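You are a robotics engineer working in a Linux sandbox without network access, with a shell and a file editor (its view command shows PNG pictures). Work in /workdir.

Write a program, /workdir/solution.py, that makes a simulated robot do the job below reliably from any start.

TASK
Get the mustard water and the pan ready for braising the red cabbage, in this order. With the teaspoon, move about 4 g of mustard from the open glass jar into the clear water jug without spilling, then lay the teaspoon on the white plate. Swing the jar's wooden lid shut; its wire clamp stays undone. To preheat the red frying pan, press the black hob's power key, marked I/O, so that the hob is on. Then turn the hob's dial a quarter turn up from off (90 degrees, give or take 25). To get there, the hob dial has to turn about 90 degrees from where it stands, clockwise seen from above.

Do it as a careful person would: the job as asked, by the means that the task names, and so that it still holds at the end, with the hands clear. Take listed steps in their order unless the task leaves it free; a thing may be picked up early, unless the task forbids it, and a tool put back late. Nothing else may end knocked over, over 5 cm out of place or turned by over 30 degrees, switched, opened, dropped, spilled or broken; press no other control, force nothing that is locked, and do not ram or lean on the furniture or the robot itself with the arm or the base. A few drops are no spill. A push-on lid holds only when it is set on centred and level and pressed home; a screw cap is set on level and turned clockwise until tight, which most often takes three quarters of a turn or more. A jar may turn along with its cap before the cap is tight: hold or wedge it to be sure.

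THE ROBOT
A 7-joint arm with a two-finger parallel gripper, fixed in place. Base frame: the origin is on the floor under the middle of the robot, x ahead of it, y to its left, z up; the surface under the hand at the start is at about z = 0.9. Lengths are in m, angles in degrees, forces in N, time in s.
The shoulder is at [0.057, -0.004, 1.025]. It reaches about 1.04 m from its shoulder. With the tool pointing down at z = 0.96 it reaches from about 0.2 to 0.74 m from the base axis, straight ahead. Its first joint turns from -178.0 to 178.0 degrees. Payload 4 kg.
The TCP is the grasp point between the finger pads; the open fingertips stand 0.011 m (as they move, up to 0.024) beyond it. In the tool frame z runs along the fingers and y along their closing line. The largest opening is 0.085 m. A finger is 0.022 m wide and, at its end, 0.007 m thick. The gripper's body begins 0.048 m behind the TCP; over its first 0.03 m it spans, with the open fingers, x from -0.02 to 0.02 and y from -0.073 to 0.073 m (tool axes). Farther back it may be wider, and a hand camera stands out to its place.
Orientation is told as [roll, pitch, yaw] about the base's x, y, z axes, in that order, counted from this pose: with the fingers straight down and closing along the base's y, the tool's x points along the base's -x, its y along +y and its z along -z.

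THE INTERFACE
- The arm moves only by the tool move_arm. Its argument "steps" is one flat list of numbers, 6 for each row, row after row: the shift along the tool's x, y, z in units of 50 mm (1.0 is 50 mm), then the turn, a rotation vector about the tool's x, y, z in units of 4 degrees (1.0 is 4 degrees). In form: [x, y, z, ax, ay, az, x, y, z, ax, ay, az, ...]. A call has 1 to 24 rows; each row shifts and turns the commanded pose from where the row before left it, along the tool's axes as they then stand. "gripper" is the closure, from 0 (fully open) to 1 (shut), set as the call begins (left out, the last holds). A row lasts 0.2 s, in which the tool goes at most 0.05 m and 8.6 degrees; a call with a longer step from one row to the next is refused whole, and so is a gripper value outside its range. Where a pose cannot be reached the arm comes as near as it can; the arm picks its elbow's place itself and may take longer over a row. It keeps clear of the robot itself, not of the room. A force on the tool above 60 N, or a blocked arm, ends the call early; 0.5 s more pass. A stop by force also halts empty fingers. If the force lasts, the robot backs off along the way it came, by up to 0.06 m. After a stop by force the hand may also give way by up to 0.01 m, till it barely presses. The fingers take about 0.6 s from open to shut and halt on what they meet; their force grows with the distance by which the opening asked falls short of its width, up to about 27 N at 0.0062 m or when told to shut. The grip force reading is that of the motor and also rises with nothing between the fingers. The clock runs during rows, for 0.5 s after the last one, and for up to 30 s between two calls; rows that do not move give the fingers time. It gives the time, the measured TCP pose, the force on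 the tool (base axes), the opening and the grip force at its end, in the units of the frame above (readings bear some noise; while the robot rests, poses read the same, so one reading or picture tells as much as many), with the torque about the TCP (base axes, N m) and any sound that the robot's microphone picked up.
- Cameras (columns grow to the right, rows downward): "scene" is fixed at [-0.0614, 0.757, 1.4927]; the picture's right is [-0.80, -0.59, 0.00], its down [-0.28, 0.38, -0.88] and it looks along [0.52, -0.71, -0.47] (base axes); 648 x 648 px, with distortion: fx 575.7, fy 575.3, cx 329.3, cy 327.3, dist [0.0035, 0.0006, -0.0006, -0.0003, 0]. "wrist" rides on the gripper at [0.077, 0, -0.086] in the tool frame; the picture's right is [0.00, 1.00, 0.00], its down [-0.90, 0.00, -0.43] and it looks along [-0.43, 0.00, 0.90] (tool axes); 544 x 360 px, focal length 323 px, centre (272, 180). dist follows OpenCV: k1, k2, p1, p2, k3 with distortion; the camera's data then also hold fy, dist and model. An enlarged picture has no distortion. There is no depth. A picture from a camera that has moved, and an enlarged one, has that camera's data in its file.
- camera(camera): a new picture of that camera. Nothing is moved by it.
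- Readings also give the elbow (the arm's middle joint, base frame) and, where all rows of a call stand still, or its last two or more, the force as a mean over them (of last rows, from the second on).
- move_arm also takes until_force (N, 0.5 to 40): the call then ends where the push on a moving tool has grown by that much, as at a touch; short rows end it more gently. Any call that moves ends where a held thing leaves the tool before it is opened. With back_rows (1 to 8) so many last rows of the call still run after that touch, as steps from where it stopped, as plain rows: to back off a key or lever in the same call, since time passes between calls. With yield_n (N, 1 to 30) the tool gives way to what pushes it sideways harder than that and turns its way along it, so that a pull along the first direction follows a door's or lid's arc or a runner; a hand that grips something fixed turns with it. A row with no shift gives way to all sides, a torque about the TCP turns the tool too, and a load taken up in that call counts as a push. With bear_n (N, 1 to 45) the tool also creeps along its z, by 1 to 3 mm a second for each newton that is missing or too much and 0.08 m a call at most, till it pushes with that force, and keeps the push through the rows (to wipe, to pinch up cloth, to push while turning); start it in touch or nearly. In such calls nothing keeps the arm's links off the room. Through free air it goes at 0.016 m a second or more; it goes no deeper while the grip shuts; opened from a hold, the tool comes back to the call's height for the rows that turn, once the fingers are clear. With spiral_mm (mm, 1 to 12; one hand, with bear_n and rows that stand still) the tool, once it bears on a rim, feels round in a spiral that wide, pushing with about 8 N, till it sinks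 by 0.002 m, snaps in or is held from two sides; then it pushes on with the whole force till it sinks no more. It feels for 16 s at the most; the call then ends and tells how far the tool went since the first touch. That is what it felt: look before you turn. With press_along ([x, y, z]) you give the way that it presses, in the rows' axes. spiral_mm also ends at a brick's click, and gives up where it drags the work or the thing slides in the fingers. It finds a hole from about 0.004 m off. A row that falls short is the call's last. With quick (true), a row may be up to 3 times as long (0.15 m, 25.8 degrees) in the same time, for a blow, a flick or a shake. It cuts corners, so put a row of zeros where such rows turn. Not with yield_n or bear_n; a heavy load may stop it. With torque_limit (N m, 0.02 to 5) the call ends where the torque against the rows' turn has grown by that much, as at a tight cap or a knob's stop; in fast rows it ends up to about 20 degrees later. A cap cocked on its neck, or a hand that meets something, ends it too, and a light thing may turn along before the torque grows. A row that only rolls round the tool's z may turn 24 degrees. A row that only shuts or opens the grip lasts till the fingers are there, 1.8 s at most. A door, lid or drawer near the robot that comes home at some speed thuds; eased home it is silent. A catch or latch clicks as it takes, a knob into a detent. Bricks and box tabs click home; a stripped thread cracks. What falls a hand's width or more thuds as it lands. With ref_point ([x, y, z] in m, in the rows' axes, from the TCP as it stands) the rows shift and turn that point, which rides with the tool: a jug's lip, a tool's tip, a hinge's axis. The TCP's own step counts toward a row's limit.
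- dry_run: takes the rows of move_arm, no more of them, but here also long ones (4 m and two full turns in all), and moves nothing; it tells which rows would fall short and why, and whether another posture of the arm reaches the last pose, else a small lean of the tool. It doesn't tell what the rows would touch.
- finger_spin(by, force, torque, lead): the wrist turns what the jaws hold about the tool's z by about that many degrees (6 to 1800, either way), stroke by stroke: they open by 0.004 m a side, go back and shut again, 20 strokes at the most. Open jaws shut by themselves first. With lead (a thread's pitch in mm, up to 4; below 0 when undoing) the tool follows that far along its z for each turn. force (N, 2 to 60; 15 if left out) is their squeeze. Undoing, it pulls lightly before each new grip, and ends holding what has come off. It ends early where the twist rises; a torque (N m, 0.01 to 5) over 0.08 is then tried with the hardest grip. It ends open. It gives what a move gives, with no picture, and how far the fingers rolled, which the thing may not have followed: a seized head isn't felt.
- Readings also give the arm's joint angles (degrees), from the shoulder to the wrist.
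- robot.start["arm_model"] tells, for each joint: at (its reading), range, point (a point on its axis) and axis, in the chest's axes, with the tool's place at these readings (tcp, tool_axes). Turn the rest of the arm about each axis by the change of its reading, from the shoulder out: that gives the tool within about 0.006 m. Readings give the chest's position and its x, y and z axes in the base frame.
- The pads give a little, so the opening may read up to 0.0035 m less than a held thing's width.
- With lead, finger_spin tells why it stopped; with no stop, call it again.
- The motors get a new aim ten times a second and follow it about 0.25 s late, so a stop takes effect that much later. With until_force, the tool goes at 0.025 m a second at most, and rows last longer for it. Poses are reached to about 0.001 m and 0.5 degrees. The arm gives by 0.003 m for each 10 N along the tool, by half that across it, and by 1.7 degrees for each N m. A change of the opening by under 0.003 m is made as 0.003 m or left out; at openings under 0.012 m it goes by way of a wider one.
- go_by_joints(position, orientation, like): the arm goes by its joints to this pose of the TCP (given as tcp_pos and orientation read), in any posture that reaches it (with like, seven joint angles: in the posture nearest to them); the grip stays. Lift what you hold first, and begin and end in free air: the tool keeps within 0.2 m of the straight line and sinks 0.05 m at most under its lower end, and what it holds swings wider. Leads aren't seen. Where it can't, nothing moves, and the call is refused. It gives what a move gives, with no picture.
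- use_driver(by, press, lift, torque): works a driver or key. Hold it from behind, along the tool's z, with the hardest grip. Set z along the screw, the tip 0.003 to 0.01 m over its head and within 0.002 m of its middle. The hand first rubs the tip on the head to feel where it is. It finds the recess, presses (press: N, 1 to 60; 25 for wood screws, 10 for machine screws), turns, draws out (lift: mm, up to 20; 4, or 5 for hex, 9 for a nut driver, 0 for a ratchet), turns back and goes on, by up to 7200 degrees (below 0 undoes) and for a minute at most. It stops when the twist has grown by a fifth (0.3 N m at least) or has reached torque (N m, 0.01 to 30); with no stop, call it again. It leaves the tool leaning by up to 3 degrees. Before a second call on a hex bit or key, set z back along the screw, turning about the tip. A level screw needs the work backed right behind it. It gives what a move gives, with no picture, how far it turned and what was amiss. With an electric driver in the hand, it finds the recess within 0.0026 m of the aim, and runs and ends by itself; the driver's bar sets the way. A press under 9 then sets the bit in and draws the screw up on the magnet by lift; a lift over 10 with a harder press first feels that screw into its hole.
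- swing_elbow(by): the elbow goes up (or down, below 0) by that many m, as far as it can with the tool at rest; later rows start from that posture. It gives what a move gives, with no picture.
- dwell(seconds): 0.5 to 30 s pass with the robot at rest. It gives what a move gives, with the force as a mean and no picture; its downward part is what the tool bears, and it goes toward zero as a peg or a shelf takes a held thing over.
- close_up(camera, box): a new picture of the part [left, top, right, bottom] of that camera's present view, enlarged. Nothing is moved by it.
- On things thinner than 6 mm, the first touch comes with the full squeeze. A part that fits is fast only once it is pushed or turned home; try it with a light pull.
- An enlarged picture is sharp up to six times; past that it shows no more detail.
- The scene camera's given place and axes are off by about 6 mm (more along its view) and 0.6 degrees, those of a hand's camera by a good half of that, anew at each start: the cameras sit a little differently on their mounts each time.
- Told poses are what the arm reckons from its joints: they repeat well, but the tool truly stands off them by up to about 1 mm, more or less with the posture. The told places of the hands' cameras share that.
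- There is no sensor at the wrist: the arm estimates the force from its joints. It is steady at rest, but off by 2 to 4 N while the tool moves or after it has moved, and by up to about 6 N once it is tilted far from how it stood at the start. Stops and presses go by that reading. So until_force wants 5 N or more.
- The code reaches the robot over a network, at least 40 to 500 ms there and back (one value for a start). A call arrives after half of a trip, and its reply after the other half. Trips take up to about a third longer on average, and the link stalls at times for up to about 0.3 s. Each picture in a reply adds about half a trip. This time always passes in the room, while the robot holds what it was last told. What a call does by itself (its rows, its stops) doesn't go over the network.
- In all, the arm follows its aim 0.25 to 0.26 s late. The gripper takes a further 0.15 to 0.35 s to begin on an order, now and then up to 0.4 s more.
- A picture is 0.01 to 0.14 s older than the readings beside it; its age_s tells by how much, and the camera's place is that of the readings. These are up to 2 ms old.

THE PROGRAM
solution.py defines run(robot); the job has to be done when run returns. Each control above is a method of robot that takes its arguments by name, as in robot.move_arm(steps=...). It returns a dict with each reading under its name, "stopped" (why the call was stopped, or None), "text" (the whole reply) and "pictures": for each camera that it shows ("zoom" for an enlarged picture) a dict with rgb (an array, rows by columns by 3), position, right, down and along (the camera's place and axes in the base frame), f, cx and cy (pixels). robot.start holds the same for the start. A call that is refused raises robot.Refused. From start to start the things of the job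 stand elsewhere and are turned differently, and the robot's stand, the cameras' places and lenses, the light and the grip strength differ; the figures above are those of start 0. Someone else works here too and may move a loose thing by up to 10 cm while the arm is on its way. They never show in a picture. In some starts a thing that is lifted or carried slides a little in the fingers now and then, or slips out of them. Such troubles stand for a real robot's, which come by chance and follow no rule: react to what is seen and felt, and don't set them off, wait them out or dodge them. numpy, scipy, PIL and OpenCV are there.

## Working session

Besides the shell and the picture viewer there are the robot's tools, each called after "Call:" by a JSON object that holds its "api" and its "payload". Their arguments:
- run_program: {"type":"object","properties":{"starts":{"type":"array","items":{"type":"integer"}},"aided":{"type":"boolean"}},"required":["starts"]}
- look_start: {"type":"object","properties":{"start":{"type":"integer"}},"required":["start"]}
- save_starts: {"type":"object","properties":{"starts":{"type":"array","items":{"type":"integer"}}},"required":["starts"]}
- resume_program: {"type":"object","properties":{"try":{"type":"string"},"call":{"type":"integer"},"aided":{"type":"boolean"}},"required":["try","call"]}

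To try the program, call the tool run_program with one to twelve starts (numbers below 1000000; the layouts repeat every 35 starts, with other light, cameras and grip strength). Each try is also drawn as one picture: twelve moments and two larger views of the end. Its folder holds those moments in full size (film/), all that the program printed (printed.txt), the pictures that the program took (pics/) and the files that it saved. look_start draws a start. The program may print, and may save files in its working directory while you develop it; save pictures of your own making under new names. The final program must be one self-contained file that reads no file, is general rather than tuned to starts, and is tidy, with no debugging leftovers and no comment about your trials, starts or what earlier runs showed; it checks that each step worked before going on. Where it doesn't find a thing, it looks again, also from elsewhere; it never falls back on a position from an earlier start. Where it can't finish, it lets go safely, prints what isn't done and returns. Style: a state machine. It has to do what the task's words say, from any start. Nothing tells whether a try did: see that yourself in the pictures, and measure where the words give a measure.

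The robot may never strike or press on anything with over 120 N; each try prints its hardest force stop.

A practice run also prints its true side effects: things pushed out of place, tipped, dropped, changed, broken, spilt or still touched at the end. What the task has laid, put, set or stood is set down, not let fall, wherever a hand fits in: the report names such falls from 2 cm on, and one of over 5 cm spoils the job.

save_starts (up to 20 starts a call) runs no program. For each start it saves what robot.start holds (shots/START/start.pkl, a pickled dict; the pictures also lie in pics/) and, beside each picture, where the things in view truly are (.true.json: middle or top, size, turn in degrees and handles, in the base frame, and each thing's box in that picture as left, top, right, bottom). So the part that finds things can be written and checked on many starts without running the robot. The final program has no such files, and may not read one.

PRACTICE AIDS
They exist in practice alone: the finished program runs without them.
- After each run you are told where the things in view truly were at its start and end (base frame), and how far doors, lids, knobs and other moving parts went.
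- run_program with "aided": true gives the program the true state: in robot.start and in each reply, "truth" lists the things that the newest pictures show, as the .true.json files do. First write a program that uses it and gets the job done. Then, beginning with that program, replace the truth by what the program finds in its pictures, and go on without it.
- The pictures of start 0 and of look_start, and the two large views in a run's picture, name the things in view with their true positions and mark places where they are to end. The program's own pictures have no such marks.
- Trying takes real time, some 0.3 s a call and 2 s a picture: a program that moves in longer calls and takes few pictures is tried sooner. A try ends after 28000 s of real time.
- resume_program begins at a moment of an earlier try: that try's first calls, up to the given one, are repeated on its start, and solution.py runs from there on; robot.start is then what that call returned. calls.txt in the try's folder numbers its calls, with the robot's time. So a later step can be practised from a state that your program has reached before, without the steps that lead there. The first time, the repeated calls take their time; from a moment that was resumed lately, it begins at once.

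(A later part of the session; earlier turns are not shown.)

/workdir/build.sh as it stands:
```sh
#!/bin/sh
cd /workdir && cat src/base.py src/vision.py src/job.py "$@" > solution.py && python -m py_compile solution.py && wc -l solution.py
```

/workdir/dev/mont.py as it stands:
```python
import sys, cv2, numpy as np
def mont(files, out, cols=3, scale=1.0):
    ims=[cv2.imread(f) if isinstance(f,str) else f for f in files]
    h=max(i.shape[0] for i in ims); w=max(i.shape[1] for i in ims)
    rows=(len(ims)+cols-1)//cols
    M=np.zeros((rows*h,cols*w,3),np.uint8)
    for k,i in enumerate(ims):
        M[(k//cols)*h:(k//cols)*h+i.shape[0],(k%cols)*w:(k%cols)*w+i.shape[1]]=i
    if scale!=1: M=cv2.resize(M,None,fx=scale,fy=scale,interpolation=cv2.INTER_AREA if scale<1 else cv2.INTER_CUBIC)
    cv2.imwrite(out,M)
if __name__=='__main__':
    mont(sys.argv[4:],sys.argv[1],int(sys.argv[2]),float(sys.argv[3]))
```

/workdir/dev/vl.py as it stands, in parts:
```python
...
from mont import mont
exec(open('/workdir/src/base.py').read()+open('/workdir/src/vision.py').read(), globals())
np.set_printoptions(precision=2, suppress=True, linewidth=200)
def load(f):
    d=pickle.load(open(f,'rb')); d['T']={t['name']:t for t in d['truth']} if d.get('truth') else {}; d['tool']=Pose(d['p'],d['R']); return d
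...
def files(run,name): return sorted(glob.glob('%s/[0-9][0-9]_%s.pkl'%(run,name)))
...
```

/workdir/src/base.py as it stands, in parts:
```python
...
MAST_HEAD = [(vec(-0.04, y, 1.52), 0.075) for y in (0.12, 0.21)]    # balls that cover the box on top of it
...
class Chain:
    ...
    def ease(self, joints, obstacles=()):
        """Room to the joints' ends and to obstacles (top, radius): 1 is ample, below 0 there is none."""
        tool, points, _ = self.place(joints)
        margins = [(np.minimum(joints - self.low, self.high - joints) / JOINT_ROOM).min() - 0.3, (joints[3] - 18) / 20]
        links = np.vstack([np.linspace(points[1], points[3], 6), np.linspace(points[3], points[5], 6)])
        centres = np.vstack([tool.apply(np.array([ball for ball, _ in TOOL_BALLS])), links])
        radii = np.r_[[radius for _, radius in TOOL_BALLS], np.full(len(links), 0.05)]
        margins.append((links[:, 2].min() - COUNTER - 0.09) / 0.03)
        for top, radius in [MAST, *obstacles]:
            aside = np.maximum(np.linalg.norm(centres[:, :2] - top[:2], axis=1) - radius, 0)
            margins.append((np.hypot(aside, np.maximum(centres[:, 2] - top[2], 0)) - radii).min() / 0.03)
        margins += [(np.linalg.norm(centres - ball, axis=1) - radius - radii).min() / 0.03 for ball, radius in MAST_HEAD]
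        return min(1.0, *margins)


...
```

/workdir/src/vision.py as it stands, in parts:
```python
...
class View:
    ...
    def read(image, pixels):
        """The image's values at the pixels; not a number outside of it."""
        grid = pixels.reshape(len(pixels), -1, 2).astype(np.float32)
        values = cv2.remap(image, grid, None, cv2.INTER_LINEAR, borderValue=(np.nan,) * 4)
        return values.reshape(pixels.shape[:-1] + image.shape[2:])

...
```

```bash
cd /workdir && python - <<'EOF'
s=open('src/base.py').read()
s=s.replace('''        margins += [(np.linalg.norm(centres - ball, axis=1) - radius - radii).min() / 0.03 for ball, radius in MAST_HEAD]
''','''        for centre, radius in MAST_HEAD:
            margins.append((np.linalg.norm(centres - centre, axis=1) - radius - radii).min() / 0.03)
''')
open('src/base.py','w').write(s)
EOF
awk '/STATE reach_jar/{f=1} /STATE scoop/{exit} f' runs/041_start26/log.txt | sed 's/ q \[[^]]*\]//' | cut -c1-150 | grep -v "    move" | head -60; cd dev; python - <<'EOF'
from vl import *
last=None
for f in sorted(glob.glob('/workdir/runs/041_start26/[0-9][0-9]_*.pkl')):
    d=load(f); t=d['T'].get('wire clamp lever'); 
    if t and 'wire clamp lever' in d['fresh']:
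        k=[v for kk,v in t.items() if kk in('turned','at','angle','position','value')] or t
        if k!=last: print(f[26:],k); last=k
EOF
```

```text
STATE reach_jar t 77.1
TROUBLE reach_jar Trouble('the arm did not get there: stopped in row 10: the held thing left the tool; the commanded pose is now the measured one')
STATE recover t 82.8
STATE take_spoon t 87.5
  pic 14_take_spoon 
  spot_spoon 0.57 [0.4801 0.3858 0.9096] 54.0 err [54.2 77.5] 179.0  (2.2s)
  pic 15_take_spoon 
  spot_spoon 0.55 [0.4797 0.3848 0.9096] 54.0 err [53.8 76.6] 179.0  (2.1s)
  pic 16_take_spoon 0.18
  rest overturned 0.48 along 0.13 tilt 177
  fit_spoon 0.48 [0.4804 0.3879 0.9096] 54.9 err [54.6 79.6] 179.9  (0.8s)
STATE turn_spoon t 94.1
  pic 17_turn_spoon 0.18
  rest overturned 0.45 along -0.19 tilt 177
STATE take_spoon t 126.1
  pic 18_take_spoon 
  spot_spoon 0.53 [0.462  0.3163 0.9096] -18.0 err [ 89.4 -29.8] -178.0  (2.0s)
  pic 19_take_spoon 0.18
  rest overturned 0.42 along 0.14 tilt 176
  fit_spoon 0.42 [0.4621 0.3136 0.9096] -20.6 err [ 89.5 -32.5] 179.4  (0.8s)
  pic 20_take_spoon 0.18
  rest overturned 0.44 along 0.57 tilt 176
STATE flip_spoon t 137.2
STATE take_spoon t 165.0
  pic 21_take_spoon 
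  spot_spoon 0.48 [0.4525 0.3269 0.9096] -36.0 err [3.1 3.5] 4.0  (2.0s)
  pic 22_take_spoon 0.18
  rest level 0.34 along 0.10 tilt 0
  fit_spoon 0.34 [0.451  0.3242 0.9096] -40.3 err [1.6 0.7] -0.3  (0.8s)
  pic 23_take_spoon 0.18
  rest level 0.45 along 0.57 tilt 0
  pic 24_take_spoon 0.08
  fit_held_spoon 0.65 [0.4506 0.3234 0.949 ] -40.5 err [ 1.2 -1.1  0.2] -0.5 hold [26.6  0.1 75.1] pitch 0.5 corner -63.0 (0.6s)
STATE reach_jar t 187.6
  pic 25_reach_jar 0.08
  fit_held_spoon 0.47 [0.6513 0.3505 1.0977] 40.8 err [ 0.4  0.4 -0.1] 0.8 hold [26.8  0.1 74. ] pitch 37.9 corner -62.1 (0.6s)
  pic 26_reach_jar 0.16
  fit_jar 0.43 [0.6505 0.35   1.013 ] -75.5 err [ 0.5 -1. ] 0.0  (0.0s)
01_look_around.pkl {'name': 'wire clamp lever', 'centre': [0.637, 0.401, 1.017], 'handles': [[0.636, 0.405, 1.033]], 'moves': 'turns', 'axis': [0.97, 0.25, 0.0], 'pivot': [0.64, 0.39, 1.001], 'now': 155.0, 'shut_open': [0.0, 155.0]}
29_scoop.pkl {'name': 'wire clamp lever', 'centre': [0.637, 0.401, 1.017], 'handles': [[0.636, 0.405, 1.032]], 'moves': 'turns', 'axis': [0.97, 0.25, 0.0], 'pivot': [0.64, 0.39, 1.001], 'now': 154.1, 'shut_open': [0.0, 155.0]}
39_shut_lid.pkl {'name': 'wire clamp lever', 'centre': [0.637, 0.403, 1.016], 'handles': [[0.635, 0.408, 1.031]], 'moves': 'turns', 'axis': [0.97, 0.25, 0.0], 'pivot': [0.64, 0.39, 1.001], 'now': 148.5, 'shut_open': [0.0, 155.0]}
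40_shut_lid.pkl {'name': 'wire clamp lever', 'centre': [0.637, 0.403, 1.016], 'handles': [[0.635, 0.408, 1.031]], 'moves': 'turns', 'axis': [0.97, 0.25, 0.0], 'pivot': [0.64, 0.39, 1.001], 'now': 148.4, 'shut_open': [0.0, 155.0]}
41_shut_lid.pkl {'name': 'wire clamp lever', 'centre': [0.637, 0.403, 1.016], 'handles': [[0.635, 0.409, 1.03]], 'moves': 'turns', 'axis': [0.97, 0.25, 0.0], 'pivot': [0.64, 0.39, 1.001], 'now': 147.8, 'shut_open': [0.0, 155.0]}
42_check_lid.pkl {'name': 'wire clamp lever', 'centre': [0.637, 0.403, 1.015], 'handles': [[0.635, 0.409, 1.03]], 'moves': 'turns', 'axis': [0.97, 0.25, 0.0], 'pivot': [0.64, 0.39, 1.001], 'now': 146.4, 'shut_open': [0.0, 155.0]}
```

```bash
cd /workdir && awk '/STATE scoop/{f=1} /STATE pour/{exit} f' runs/041_start26/log.txt | sed 's/ q \[[^]]*\]//' | cut -c1-170; cd dev; python - <<'EOF'
from vl import *
for r in sorted(glob.glob('/workdir/runs/0[34]*')):
    fs=sorted(glob.glob(r+'/[0-9][0-9]_*.pkl'))
    if len(fs)<25: continue
    o=[]
    for st in ('reach_jar','shut_lid','check_lid'):
        f=files(r,st)
        if f: t=load(f[0])['T'].get('wire clamp lever'); o.append(t and t['now'])
    print(r[14:],o,end='; ')
EOF
```

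```text
STATE scoop t 194.6
    move t 197.6 [0.6109, 0.3151, 1.1069] w 0.0072 F [-0.5, -0.8, -1.9]  
  pic 27_scoop 0.08
  fit_held_spoon 0.59 [0.6512 0.3498 1.0491] 40.3 err [ 1.3 -0.3  0.2] 0.3 hold [27.   0.2 73.8] pitch 37.6 corner -62.1 (0.7s)
  pic 28_scoop 0.16
  fit_jar 0.71 [0.6511 0.35   1.013 ] -75.5 err [ 1.1 -1. ] 0.0  (0.0s)
    move t 199.9 [0.6107, 0.3154, 1.1069] w 0.0072 F [-0.6, -0.8, -1.7]  
    move t 203.0 [0.6183, 0.3223, 1.0526] w 0.0072 F [0.6, -0.6, -0.8]  
    dwel t 206.2 [0.6183, 0.3222, 1.053] w 0.0072 F [0.5, -0.5, -0.8]  
    move t 210.1 [0.593, 0.2991, 1.0576] w 0.0072 F [0.4, -3.0, -1.2]  
    dwel t 211.7 [0.5931, 0.2992, 1.0578] w 0.0072 F [0.5, -2.9, -1.1]  
  pic 29_scoop 0.08
  fit_held_spoon 0.69 [0.6518 0.3508 1.043 ] 40.9 err [ 0.9 -0.5  0. ] -0.1 hold [26.2  0.  75.1] pitch 0.7 corner -62.8 (0.7s)
  mustard_in_bowl 4.270780989788332
STATE carry t 211.7
    move t 218.4 [0.4346, 0.0372, 1.1024] w 0.0072 F [0.2, -2.5, -1.4]  
    move t 220.9 [0.3483, -0.0307, 1.1008] w 0.0072 F [0.3, -1.8, -0.4]  
  pic 30_carry 0.08
  fit_held_spoon 0.69 [0.3628 0.0465 1.0866] 79.0 err [0.7 0.8 0.7] -0.0 hold [26.1  0.  75.4] pitch -0.1 corner -63.0 (0.6s)
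  pic 31_carry 
  fit_jug 0.75 [0.3613 0.0467 1.045 ] 0.0 err [0.9 1. ] 0.0  (0.1s)
030_start105 [155.0, 153.4, 152.5]; 030_start106 [155.0, 154.4, 153.9]; 030_start109 [155.0, 153.9, 153.5]; 030_start110 [155.0, 153.9, 153.5]; 030_start111 [155.0, 153.8, 153.0]; 030_start116 [155.0]; 030_start118 [155.0, 154.3, 153.9]; 030_start119 [155.0, 153.9, 153.0]; 030_start122 [155.0, 154.3, 153.9]; 030_start150 [155.0, 153.7, 152.8]; 035_start116 [155.0, 153.0, 152.0]; 035_start351 [155.0, 154.0, 153.6]; 035_start357 [155.0, 154.5, 154.1]; 035_start387 [155.0, 153.9, 153.3]; 035_start436 [155.0, 154.4, 154.0]; 035_start465 [155.0, 154.4, 153.8]; 036_start351 [155.0, 152.0, 150.9]; 039_start26 []; 039_start436 []; 039_start62 []; 040_start22 [155.0, 153.9, 153.0]; 040_start26 [155.0, 153.8, 153.0]; 040_start27 [155.0, 154.3, 153.9]; 041_start26 [155.0, 148.5, 146.4]; 041_start27 [155.0, 153.8, 153.4]; 041_start61 [155.0]; 041_start97 [155.0, 154.2, 153.8]; 
```

```bash
cd /workdir && ./build.sh dev/hook.py && awk 'length>120' src/*.py
```

```text
1617 solution.py
```

Call:
{"api": "run_program", "payload": {"starts": [61,709,712,717,720,721,723,728], "aided": true}}

```text
start 61: the program ran to its end; ended at 207 s after 111 calls; force stops 0; side effects: none; picture: runs/043_start61/film.png
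truly, at the start (base frame, m): teaspoon middle [0.246, 0.509, 0.907], turned 129.0 degrees; clip-top mustard jar middle [0.65, 0.351, 0.957], turned -76.0 degrees; water jug middle [0.346, 0.049, 0.972], turned 167.0 degrees; side plate middle [0.362, -0.224, 0.91], turned 35.0 degrees; wooden jar lid middle [0.67, 0.272, 1.022], turned to 125.0 degrees (shut 0.0, open 125.0); hob power key middle [0.587, -0.145, 0.952], slid to -0.0 (shut 0.0, open 0.002); hob dial middle [0.587, -0.335, 0.965], turned to 0.0 degrees (shut 0.0, open 235.0); wire clamp lever middle [0.637, 0.401, 1.017], turned to 155.0 degrees (shut 0.0, open 155.0); wire clamp loop middle [0.634, 0.413, 1.006], turned to 235.0 degrees (shut 0.0, open 235.0); wire clamp bow middle [0.63, 0.427, 1.007], slid to -0.0 (shut 0.0, open 0.009); heap of mustard middle [0.595, 0.294, 0.927]; little mustard dish middle [0.595, 0.293, 0.918], turned -92.0 degrees; frankfurter sausage middle [0.65, 0.247, 0.927]; hot dog bun middle [0.656, 0.24, 0.931]; burlap cloth middle [0.664, 0.329, 0.901], its own corners [[0.467, 0.436, 0.901], [0.617, 0.109, 0.901], [0.862, 0.222, 0.901], [0.715, 0.55, 0.901]], 100% lying open
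truly, at the end (base frame, m): teaspoon middle [0.362, -0.223, 0.913], turned 60.0 degrees; clip-top mustard jar middle [0.65, 0.351, 0.957], turned -76.0 degrees; water jug middle [0.346, 0.049, 0.972], turned 167.0 degrees; side plate middle [0.362, -0.224, 0.91], turned 35.0 degrees; wooden jar lid middle [0.65, 0.35, 1.021], turned to -0.0 degrees (shut 0.0, open 125.0); hob power key middle [0.587, -0.145, 0.952], slid to -0.0 (shut 0.0, open 0.002); hob dial middle [0.587, -0.335, 0.965], turned to 90.1 degrees (shut 0.0, open 235.0); red frying pan middle [0.746, -0.339, 0.995], turned -108.0 degrees; glass hob middle [0.735, -0.25, 0.926], turned -90.0 degrees; silicone turner middle [0.647, -0.015, 0.908], turned 180.0 degrees; red cabbage shred middle [0.913, -0.009, 0.954], turned -123.0 degrees
truly, parts that move: wooden jar lid turns from 0 (shut) to 125 (open) degrees: 125 at the start, -0 to 125 on the way, -0 at the end; hob power key slides from 0 (shut) to 2 (open) mm: -0 at the start, -0 to 0.9 on the way, -0 at the end; hob dial turns from 0 (shut) to 235 (open) degrees: 0 at the start, 0 to 90.3 on the way, 90.1 at the end; wire clamp lever turns from 0 (shut) to 155 (open) degrees: 155 at the start, 153 to 155 on the way, 153 at the end; wire clamp loop turns from 0 (shut) to 235 (open) degrees: 235 at the start, 235 to 235 on the way, 235 at the end; wire clamp bow slides from 0 (shut) to 9 (open) mm: -0 at the start, -0 to -0 on the way, -0 at the end
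All done.

start 709: the program ran to its end; ended at 256 s after 131 calls; force stops 0; side effects: none; picture: runs/043_start709/film.png
truly, at the start (base frame, m): teaspoon middle [0.406, 0.401, 0.907], turned 96.0 degrees; clip-top mustard jar middle [0.65, 0.351, 0.957], turned -76.0 degrees; water jug middle [0.366, 0.105, 0.972], turned -94.0 degrees; side plate middle [0.371, -0.192, 0.91], turned 174.0 degrees; wooden jar lid middle [0.67, 0.272, 1.022], turned to 125.0 degrees (shut 0.0, open 125.0); hob power key middle [0.587, -0.145, 0.952], slid to -0.0 (shut 0.0, open 0.002); hob dial middle [0.587, -0.335, 0.965], turned to 0.0 degrees (shut 0.0, open 235.0); silicone turner middle [0.647, -0.015, 0.908], turned 180.0 degrees
truly, at the end (base frame, m): teaspoon middle [0.372, -0.19, 0.913], turned 60.0 degrees; clip-top mustard jar middle [0.65, 0.35, 0.957], turned -76.0 degrees; water jug middle [0.366, 0.105, 0.972], turned -94.0 degrees; side plate middle [0.371, -0.192, 0.91], turned 174.0 degrees; wooden jar lid middle [0.65, 0.349, 1.021], turned to -0.0 degrees (shut 0.0, open 125.0); hob power key middle [0.587, -0.145, 0.952], slid to -0.0 (shut 0.0, open 0.002); hob dial middle [0.587, -0.335, 0.965], turned to 89.5 degrees (shut 0.0, open 235.0); red frying pan middle [0.746, -0.339, 0.995], turned -108.0 degrees; glass hob middle [0.735, -0.25, 0.926], turned -90.0 degrees; silicone turner middle [0.647, -0.015, 0.908], turned 180.0 degrees
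truly, parts that move: wooden jar lid turns from 0 (shut) to 125 (open) degrees: 125 at the start, -0 to 125 on the way, -0 at the end; hob power key slides from 0 (shut) to 2 (open) mm: -0 at the start, -0 to 1 on the way, -0 at the end; hob dial turns from 0 (shut) to 235 (open) degrees: 0 at the start, 0 to 89.5 on the way, 89.5 at the end; wire clamp lever turns from 0 (shut) to 155 (open) degrees: 155 at the start, 154 to 155 on the way, 154 at the end; wire clamp bow slides from 0 (shut) to 9 (open) mm: -0 at the start, -0 to -0 on the way, -0 at the end; wire clamp loop turns from 0 (shut) to 235 (open) degrees: 235 at the start, 235 to 235 on the way, 235 at the end
All done.

start 712: the program ran to its end; ended at 392 s after 179 calls; force stops 0; side effects: none; picture: runs/043_start712/film.png
truly, at the start (base frame, m): teaspoon middle [0.382, 0.126, 0.907], turned -43.0 degrees; clip-top mustard jar middle [0.65, 0.151, 0.957], turned -76.0 degrees; water jug middle [0.339, -0.099, 0.972], turned 9.0 degrees; side plate middle [0.389, -0.435, 0.91], turned -120.0 degrees; wooden jar lid middle [0.67, 0.072, 1.022], turned to 125.0 degrees (shut 0.0, open 125.0); hob power key middle [0.587, -0.345, 0.952], slid to -0.0 (shut 0.0, open 0.002); hob dial middle [0.587, -0.535, 0.965], turned to 0.0 degrees (shut 0.0, open 235.0); silicone turner middle [0.647, -0.215, 0.908], turned -180.0 degrees
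truly, at the end (base frame, m): teaspoon middle [0.388, -0.434, 0.913], turned 0.0 degrees; clip-top mustard jar middle [0.65, 0.151, 0.957], turned -75.0 degrees; water jug middle [0.339, -0.099, 0.972], turned 9.0 degrees; side plate middle [0.389, -0.435, 0.91], turned -121.0 degrees; wooden jar lid middle [0.65, 0.15, 1.022], turned to -0.0 degrees (shut 0.0, open 125.0); hob power key middle [0.587, -0.345, 0.952], slid to -0.0 (shut 0.0, open 0.002); hob dial middle [0.587, -0.535, 0.965], turned to 90.5 degrees (shut 0.0, open 235.0); red frying pan middle [0.746, -0.539, 0.995], turned -108.0 degrees; glass hob middle [0.735, -0.45, 0.926], turned -90.0 degrees; silicone turner middle [0.647, -0.215, 0.908], turned -180.0 degrees; red cabbage shred middle [0.913, -0.209, 0.954], turned -123.0 degrees; red cabbage shred middle [0.904, -0.19, 0.945], turned 176.0 degrees; red cabbage shred middle [0.917, -0.209, 0.947], turned 32.0 degrees
truly, parts that move: wooden jar lid turns from 0 (shut) to 125 (open) degrees: 125 at the start, -0 to 125 on the way, -0 at the end; hob power key slides from 0 (shut) to 2 (open) mm: -0 at the start, -0 to 0.9 on the way, -0 at the end; hob dial turns from 0 (shut) to 235 (open) degrees: 0 at the start, 0 to 90.5 on the way, 90.5 at the end; wire clamp lever turns from 0 (shut) to 155 (open) degrees: 155 at the start, 151.8 to 155 on the way, 151.8 at the end; wire clamp loop turns from 0 (shut) to 235 (open) degrees: 235 at the start, 235 to 235 on the way, 235 at the end; wire clamp bow slides from 0 (shut) to 9 (open) mm: -0 at the start, -0 to -0 on the way, -0 at the end
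All done.

start 717: the program ran to its end; ended at 284 s after 145 calls; force stops 0; side effects: none; picture: runs/043_start717/film.png
truly, at the start (base frame, m): teaspoon middle [0.416, 0.519, 0.907], turned -83.0 degrees; clip-top mustard jar middle [0.65, 0.351, 0.957], turned -76.0 degrees; water jug middle [0.282, 0.33, 0.972], turned 97.0 degrees; side plate middle [0.325, -0.274, 0.91], turned -88.0 degrees; wooden jar lid middle [0.67, 0.272, 1.022], turned to 125.0 degrees (shut 0.0, open 125.0); hob power key middle [0.587, -0.145, 0.952], slid to -0.0 (shut 0.0, open 0.002); hob dial middle [0.587, -0.335, 0.965], turned to 0.0 degrees (shut 0.0, open 235.0)
truly, at the end (base frame, m): teaspoon middle [0.327, -0.275, 0.913], turned 51.0 degrees; clip-top mustard jar middle [0.65, 0.351, 0.957], turned -76.0 degrees; water jug middle [0.282, 0.33, 0.972], turned 97.0 degrees; side plate middle [0.325, -0.274, 0.91], turned -88.0 degrees; wooden jar lid middle [0.65, 0.35, 1.021], turned to -0.0 degrees (shut 0.0, open 125.0); hob power key middle [0.587, -0.145, 0.952], slid to -0.0 (shut 0.0, open 0.002); hob dial middle [0.587, -0.335, 0.965], turned to 89.8 degrees (shut 0.0, open 235.0); red frying pan middle [0.746, -0.339, 0.995], turned -108.0 degrees; glass hob middle [0.735, -0.25, 0.926], turned -90.0 degrees; silicone turner middle [0.647, -0.015, 0.908], turned 180.0 degrees
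truly, parts that move: wooden jar lid turns from 0 (shut) to 125 (open) degrees: 125 at the start, -0 to 125 on the way, -0 at the end; hob power key slides from 0 (shut) to 2 (open) mm: -0 at the start, -0 to 0.9 on the way, -0 at the end; hob dial turns from 0 (shut) to 235 (open) degrees: 0 at the start, 0 to 89.8 on the way, 89.8 at the end; wire clamp lever turns from 0 (shut) to 155 (open) degrees: 155 at the start, 153.7 to 155 on the way, 153.7 at the end; wire clamp bow slides from 0 (shut) to 9 (open) mm: -0 at the start, -0 to -0 on the way, -0 at the end; wire clamp loop turns from 0 (shut) to 235 (open) degrees: 235 at the start, 235 to 235 on the way, 235 at the end
turn_spoon: the arm did not get there: stopped in row 11: the held thing left the tool; the commanded pose is now the measured one
All done.

start 720: the program ran to its end; ended at 276 s after 137 calls; force stops 0; side effects: none; picture: runs/043_start720/film.png
truly, at the start (base frame, m): teaspoon middle [0.42, 0.221, 0.907], turned 161.0 degrees; clip-top mustard jar middle [0.7, 0.301, 0.957], turned -76.0 degrees; water jug middle [0.418, 0.048, 0.972], turned -10.0 degrees; side plate middle [0.42, -0.336, 0.91], turned -141.0 degrees; wooden jar lid middle [0.72, 0.222, 1.022], turned to 125.0 degrees (shut 0.0, open 125.0); hob power key middle [0.637, -0.195, 0.952], slid to -0.0 (shut 0.0, open 0.002); hob dial middle [0.637, -0.385, 0.965], turned to 0.0 degrees (shut 0.0, open 235.0); silicone turner middle [0.697, -0.065, 0.908], turned 180.0 degrees
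truly, at the end (base frame, m): teaspoon middle [0.422, -0.335, 0.913], turned 30.0 degrees; clip-top mustard jar middle [0.7, 0.301, 0.957], turned -75.0 degrees; water jug middle [0.418, 0.048, 0.972], turned -10.0 degrees; side plate middle [0.42, -0.336, 0.91], turned -141.0 degrees; wooden jar lid middle [0.7, 0.3, 1.021], turned to -0.0 degrees (shut 0.0, open 125.0); hob power key middle [0.637, -0.195, 0.952], slid to -0.0 (shut 0.0, open 0.002); hob dial middle [0.637, -0.385, 0.965], turned to 90.0 degrees (shut 0.0, open 235.0); red frying pan middle [0.796, -0.389, 0.995], turned -108.0 degrees; glass hob middle [0.785, -0.3, 0.926], turned -90.0 degrees; silicone turner middle [0.697, -0.065, 0.908], turned 180.0 degrees; linen drawer middle [0.456, -0.377, 0.768], slid to 0.0 (shut 0.0, open 0.34)
truly, parts that move: wooden jar lid turns from 0 (shut) to 125 (open) degrees: 125 at the start, -0 to 125 on the way, -0 at the end; hob power key slides from 0 (shut) to 2 (open) mm: -0 at the start, -0 to 0.9 on the way, -0 at the end; hob dial turns from 0 (shut) to 235 (open) degrees: 0 at the start, 0 to 90 on the way, 90 at the end; wire clamp lever turns from 0 (shut) to 155 (open) degrees: 155 at the start, 153.6 to 155 on the way, 153.6 at the end; wire clamp loop turns from 0 (shut) to 235 (open) degrees: 235 at the start, 235 to 235 on the way, 235 at the end; wire clamp bow slides from 0 (shut) to 9 (open) mm: -0 at the start, -0 to -0 on the way, -0 at the end; utensil drawer slides from 0 (shut) to 340 (open) mm: 0 at the start, 0 to 0 on the way, 0 at the end; linen drawer slides from 0 (shut) to 340 (open) mm: 0 at the start, 0 to 0 on the way, 0 at the end
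turn_spoon: the teaspoon is not where it was
All done.

start 721: the program ran to its end; ended at 214 s after 111 calls; force stops 0; side effects: none; picture: runs/043_start721/film.png
truly, at the start (base frame, m): teaspoon middle [0.414, 0.289, 0.907], turned -68.0 degrees; clip-top mustard jar middle [0.7, 0.301, 0.957], turned -76.0 degrees; water jug middle [0.375, 0.097, 0.972], turned -146.0 degrees; side plate middle [0.392, -0.359, 0.91], turned 164.0 degrees; wooden jar lid middle [0.72, 0.222, 1.022], turned to 125.0 degrees (shut 0.0, open 125.0); hob power key middle [0.637, -0.195, 0.952], slid to -0.0 (shut 0.0, open 0.002); hob dial middle [0.637, -0.385, 0.965], turned to 0.0 degrees (shut 0.0, open 235.0); silicone turner middle [0.697, -0.065, 0.908], turned 180.0 degrees
truly, at the end (base frame, m): teaspoon middle [0.395, -0.356, 0.914], turned -120.0 degrees; clip-top mustard jar middle [0.7, 0.301, 0.957], turned -75.0 degrees; water jug middle [0.375, 0.097, 0.972], turned -146.0 degrees; side plate middle [0.392, -0.359, 0.91], turned 164.0 degrees; wooden jar lid middle [0.7, 0.3, 1.021], turned to -0.0 degrees (shut 0.0, open 125.0); hob power key middle [0.637, -0.195, 0.952], slid to -0.0 (shut 0.0, open 0.002); hob dial middle [0.637, -0.385, 0.965], turned to 90.3 degrees (shut 0.0, open 235.0); red frying pan middle [0.796, -0.389, 0.995], turned -108.0 degrees; glass hob middle [0.785, -0.3, 0.926], turned -90.0 degrees; silicone turner middle [0.697, -0.065, 0.908], turned 180.0 degrees
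truly, parts that move: wooden jar lid turns from 0 (shut) to 125 (open) degrees: 125 at the start, -0 to 125 on the way, -0 at the end; hob power key slides from 0 (shut) to 2 (open) mm: -0 at the start, -0 to 0.9 on the way, -0 at the end; hob dial turns from 0 (shut) to 235 (open) degrees: 0 at the start, 0 to 90.3 on the way, 90.3 at the end; wire clamp lever turns from 0 (shut) to 155 (open) degrees: 155 at the start, 153.9 to 155 on the way, 153.9 at the end; wire clamp loop turns from 0 (shut) to 235 (open) degrees: 235 at the start, 235 to 235 on the way, 235 at the end; wire clamp bow slides from 0 (shut) to 9 (open) mm: -0 at the start, -0 to -0 on the way, -0 at the end
All done.

start 723: the program ran to its end; ended at 265 s after 127 calls; force stops 0; side effects: none; picture: runs/043_start723/film.png
truly, at the start (base frame, m): teaspoon middle [0.388, 0.424, 0.907], turned -56.0 degrees; clip-top mustard jar middle [0.65, 0.251, 0.957], turned -76.0 degrees; water jug middle [0.307, 0.021, 0.972], turned 95.0 degrees; side plate middle [0.347, -0.275, 0.91], turned 161.0 degrees; wooden jar lid middle [0.67, 0.172, 1.022], turned to 125.0 degrees (shut 0.0, open 125.0); hob power key middle [0.587, -0.245, 0.952], slid to -0.0 (shut 0.0, open 0.002); hob dial middle [0.587, -0.435, 0.965], turned to 0.0 degrees (shut 0.0, open 235.0); wire clamp lever middle [0.637, 0.301, 1.017], turned to 155.0 degrees (shut 0.0, open 155.0); heap of mustard middle [0.595, 0.194, 0.927]; wire clamp loop middle [0.634, 0.313, 1.006], turned to 235.0 degrees (shut 0.0, open 235.0); wire clamp bow middle [0.63, 0.327, 1.007], slid to -0.0 (shut 0.0, open 0.009); little mustard dish middle [0.595, 0.193, 0.918], turned -92.0 degrees; frankfurter sausage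 middle [0.65, 0.147, 0.927]; hot dog bun middle [0.656, 0.14, 0.931]
truly, at the end (base frame, m): teaspoon middle [0.348, -0.274, 0.913], turned 50.0 degrees; clip-top mustard jar middle [0.65, 0.251, 0.957], turned -76.0 degrees; water jug middle [0.307, 0.021, 0.972], turned 95.0 degrees; side plate middle [0.347, -0.275, 0.91], turned 161.0 degrees; wooden jar lid middle [0.65, 0.25, 1.021], turned to -0.0 degrees (shut 0.0, open 125.0); hob power key middle [0.587, -0.245, 0.952], slid to -0.0 (shut 0.0, open 0.002); hob dial middle [0.587, -0.435, 0.965], turned to 90.6 degrees (shut 0.0, open 235.0); red frying pan middle [0.746, -0.439, 0.995], turned -108.0 degrees; glass hob middle [0.735, -0.35, 0.926], turned -90.0 degrees; silicone turner middle [0.647, -0.115, 0.908], turned -180.0 degrees; linen drawer middle [0.406, -0.427, 0.768], slid to 0.0 (shut 0.0, open 0.34); red cabbage shred middle [0.913, -0.109, 0.954], turned -123.0 degrees
truly, parts that move: wooden jar lid turns from 0 (shut) to 125 (open) degrees: 125 at the start, -0 to 125 on the way, -0 at the end; hob power key slides from 0 (shut) to 2 (open) mm: -0 at the start, -0 to 1 on the way, -0 at the end; hob dial turns from 0 (shut) to 235 (open) degrees: 0 at the start, 0 to 90.6 on the way, 90.6 at the end; wire clamp lever turns from 0 (shut) to 155 (open) degrees: 155 at the start, 152.9 to 155 on the way, 152.9 at the end; wire clamp loop turns from 0 (shut) to 235 (open) degrees: 235 at the start, 235 to 235 on the way, 235 at the end; wire clamp bow slides from 0 (shut) to 9 (open) mm: -0 at the start, -0 to -0 on the way, -0 at the end; utensil drawer slides from 0 (shut) to 340 (open) mm: 0 at the start, 0 to 0 on the way, 0 at the end; linen drawer slides from 0 (shut) to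 340 (open) mm: 0 at the start, 0 to 0 on the way, 0 at the end
All done.

start 728: the program ran to its end; ended at 273 s after 131 calls; force stops 0; side effects: none; picture: runs/043_start728/film.png
truly, at the start (base frame, m): teaspoon middle [0.35, 0.578, 0.907], turned 137.0 degrees; clip-top mustard jar middle [0.65, 0.401, 0.957], turned -76.0 degrees; water jug middle [0.339, 0.214, 0.972], turned 128.0 degrees; side plate middle [0.42, -0.171, 0.91], turned -91.0 degrees; wooden jar lid middle [0.67, 0.322, 1.022], turned to 125.0 degrees (shut 0.0, open 125.0); hob power key middle [0.587, -0.095, 0.952], slid to -0.0 (shut 0.0, open 0.002); hob dial middle [0.587, -0.285, 0.965], turned to 0.0 degrees (shut 0.0, open 235.0); silicone turner middle [0.648, 0.035, 0.908], turned 180.0 degrees; heap of mustard middle [0.595, 0.344, 0.927]
truly, at the end (base frame, m): teaspoon middle [0.419, -0.172, 0.913], turned 70.0 degrees; clip-top mustard jar middle [0.65, 0.401, 0.957], turned -76.0 degrees; water jug middle [0.339, 0.214, 0.972], turned 128.0 degrees; side plate middle [0.42, -0.171, 0.91], turned -91.0 degrees; wooden jar lid middle [0.65, 0.4, 1.021], turned to -0.0 degrees (shut 0.0, open 125.0); hob power key middle [0.587, -0.095, 0.952], slid to -0.0 (shut 0.0, open 0.002); hob dial middle [0.587, -0.285, 0.965], turned to 89.5 degrees (shut 0.0, open 235.0); red frying pan middle [0.746, -0.289, 0.995], turned -108.0 degrees; glass hob middle [0.735, -0.2, 0.926], turned -90.0 degrees; silicone turner middle [0.648, 0.035, 0.908], turned 180.0 degrees
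truly, parts that move: wooden jar lid turns from 0 (shut) to 125 (open) degrees: 125 at the start, -0 to 125 on the way, -0 at the end; hob power key slides from 0 (shut) to 2 (open) mm: -0 at the start, -0 to 0.9 on the way, -0 at the end; hob dial turns from 0 (shut) to 235 (open) degrees: 0 at the start, 0 to 89.5 on the way, 89.5 at the end; wire clamp lever turns from 0 (shut) to 155 (open) degrees: 155 at the start, 153.8 to 155 on the way, 153.8 at the end; wire clamp loop turns from 0 (shut) to 235 (open) degrees: 235 at the start, 235 to 235 on the way, 235 at the end; wire clamp bow slides from 0 (shut) to 9 (open) mm: -0 at the start, -0 to -0 on the way, -0 at the end
All done.
```

```bash
cd /workdir && ls && python dev/summ.py 043 | grep -v REFUSED | cut -c1-220 | head -200
```

```text
__pycache__
build.sh
dev
pics
runs
shots
solution.py
src
start0
view
043_start61 LTRSCPYyJjhKhDh 3.8 0.0 d-6 d90 corner -63..-62 joints 5
    s:spoon 0.43/11 s:jar 0.72/1 s:jug 0.54/4 s:plate 0.71/2 s:panel 0.80/1 f:jug 0.74/1 f:jar 0.41/0 open 0.68/0 f:spoon 0.41/2 f:held 0.46/2 f:shut 0.56/2 f:panel 0.57/1
043_start709 LTUTRSCPYyJjhKhDh 4.2 0.0 d-6 d90 corner -63..-62 joints 6
    s:spoon 0.47/8 s:jar 0.69/3 s:jug 0.52/1 s:plate 0.67/3 s:panel 0.81/1 f:jug 0.83/1 f:jar 0.32/1 open 0.61/1 f:spoon 0.42/1 f:held 0.47/2 f:shut 0.64/1 f:panel 0.60/0
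043_start712 LTUTRSSSCPYyJjhKhDh 3.4 3.2 3.5 0.0 d-6 d90 corner -63..-62 joints 5
    s:spoon 0.30/875 s:jar 0.66/1 s:jug 0.51/4 s:plate 0.67/4 s:panel 0.80/1 f:jug 0.70/4 f:jar 0.45/1 open 0.73/1 f:spoon 0.00/875 f:held 0.53/3 f:shut 0.65/1 f:panel 0.65/1
043_start717 LTU!TUTRSCPYyJjhKhDh 4.1 0.0 d-6 d90 corner -63..-34 joints 6
    s:spoon 0.49/6 s:jar 0.71/3 s:jug 0.70/2 s:plate 0.59/2 s:panel 0.79/1 f:jug 0.50/2 f:jar 0.46/1 open 0.65/1 f:spoon 0.42/1 f:held 0.35/2 f:shut 0.60/2 f:panel 0.56/1
      TROUBLE turn_spoon Trouble('the arm did not get there: stopped in row 11: the held thing left the tool; the commanded pose is now the measur
043_start720 LTU!TUTRSCPYyJjhKhDh 4.3 0.0 d-4 d90 corner -63..-62 joints 5
    s:spoon 0.51/2 s:jar 0.68/2 s:jug 0.77/3 s:plate 0.63/3 s:panel 0.79/2 f:jug 0.67/2 f:jar 0.33/1 open 0.72/1 f:spoon 0.40/2 f:held 0.51/4 f:shut 0.49/2 f:panel 0.54/1
      TROUBLE turn_spoon Trouble('the teaspoon is not where it was')
043_start721 LTRSCPYyJjhKhDh 4.3 0.0 d-6 d90 corner -63..-56 joints 5
    s:spoon 0.48/2 s:jar 0.76/6 s:jug 0.54/1 s:plate 0.62/2 s:panel 0.79/2 f:jug 0.78/1 f:jar 0.40/2 open 0.69/1 f:spoon 0.50/2 f:held 0.53/2 f:shut 0.63/2 f:panel 0.53/1
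043_start723 LTUTRSCPYyJjhKhDh 4.0 0.0 d-6 d90 corner -63..-62 joints 4
    s:spoon 0.49/3 s:jar 0.73/3 s:jug 0.51/0 s:plate 0.72/2 s:panel 0.74/2 f:jug 0.79/1 f:jar 0.46/1 open 0.67/1 f:spoon 0.40/0 f:held 0.51/2 f:shut 0.65/2 f:panel 0.59/1
043_start728 LTUTRSCPYyJjhKhDh 4.0 0.0 d-6 d88 corner -63..-62 joints 6
    s:spoon 0.55/5 s:jar 0.73/5 s:jug 0.51/2 s:plate 0.75/3 s:panel 0.78/2 f:jug 0.85/1 f:jar 0.46/2 open 0.68/2 f:spoon 0.51/1 f:held 0.52/2 f:shut 0.62/2 f:panel 0.63/1
```

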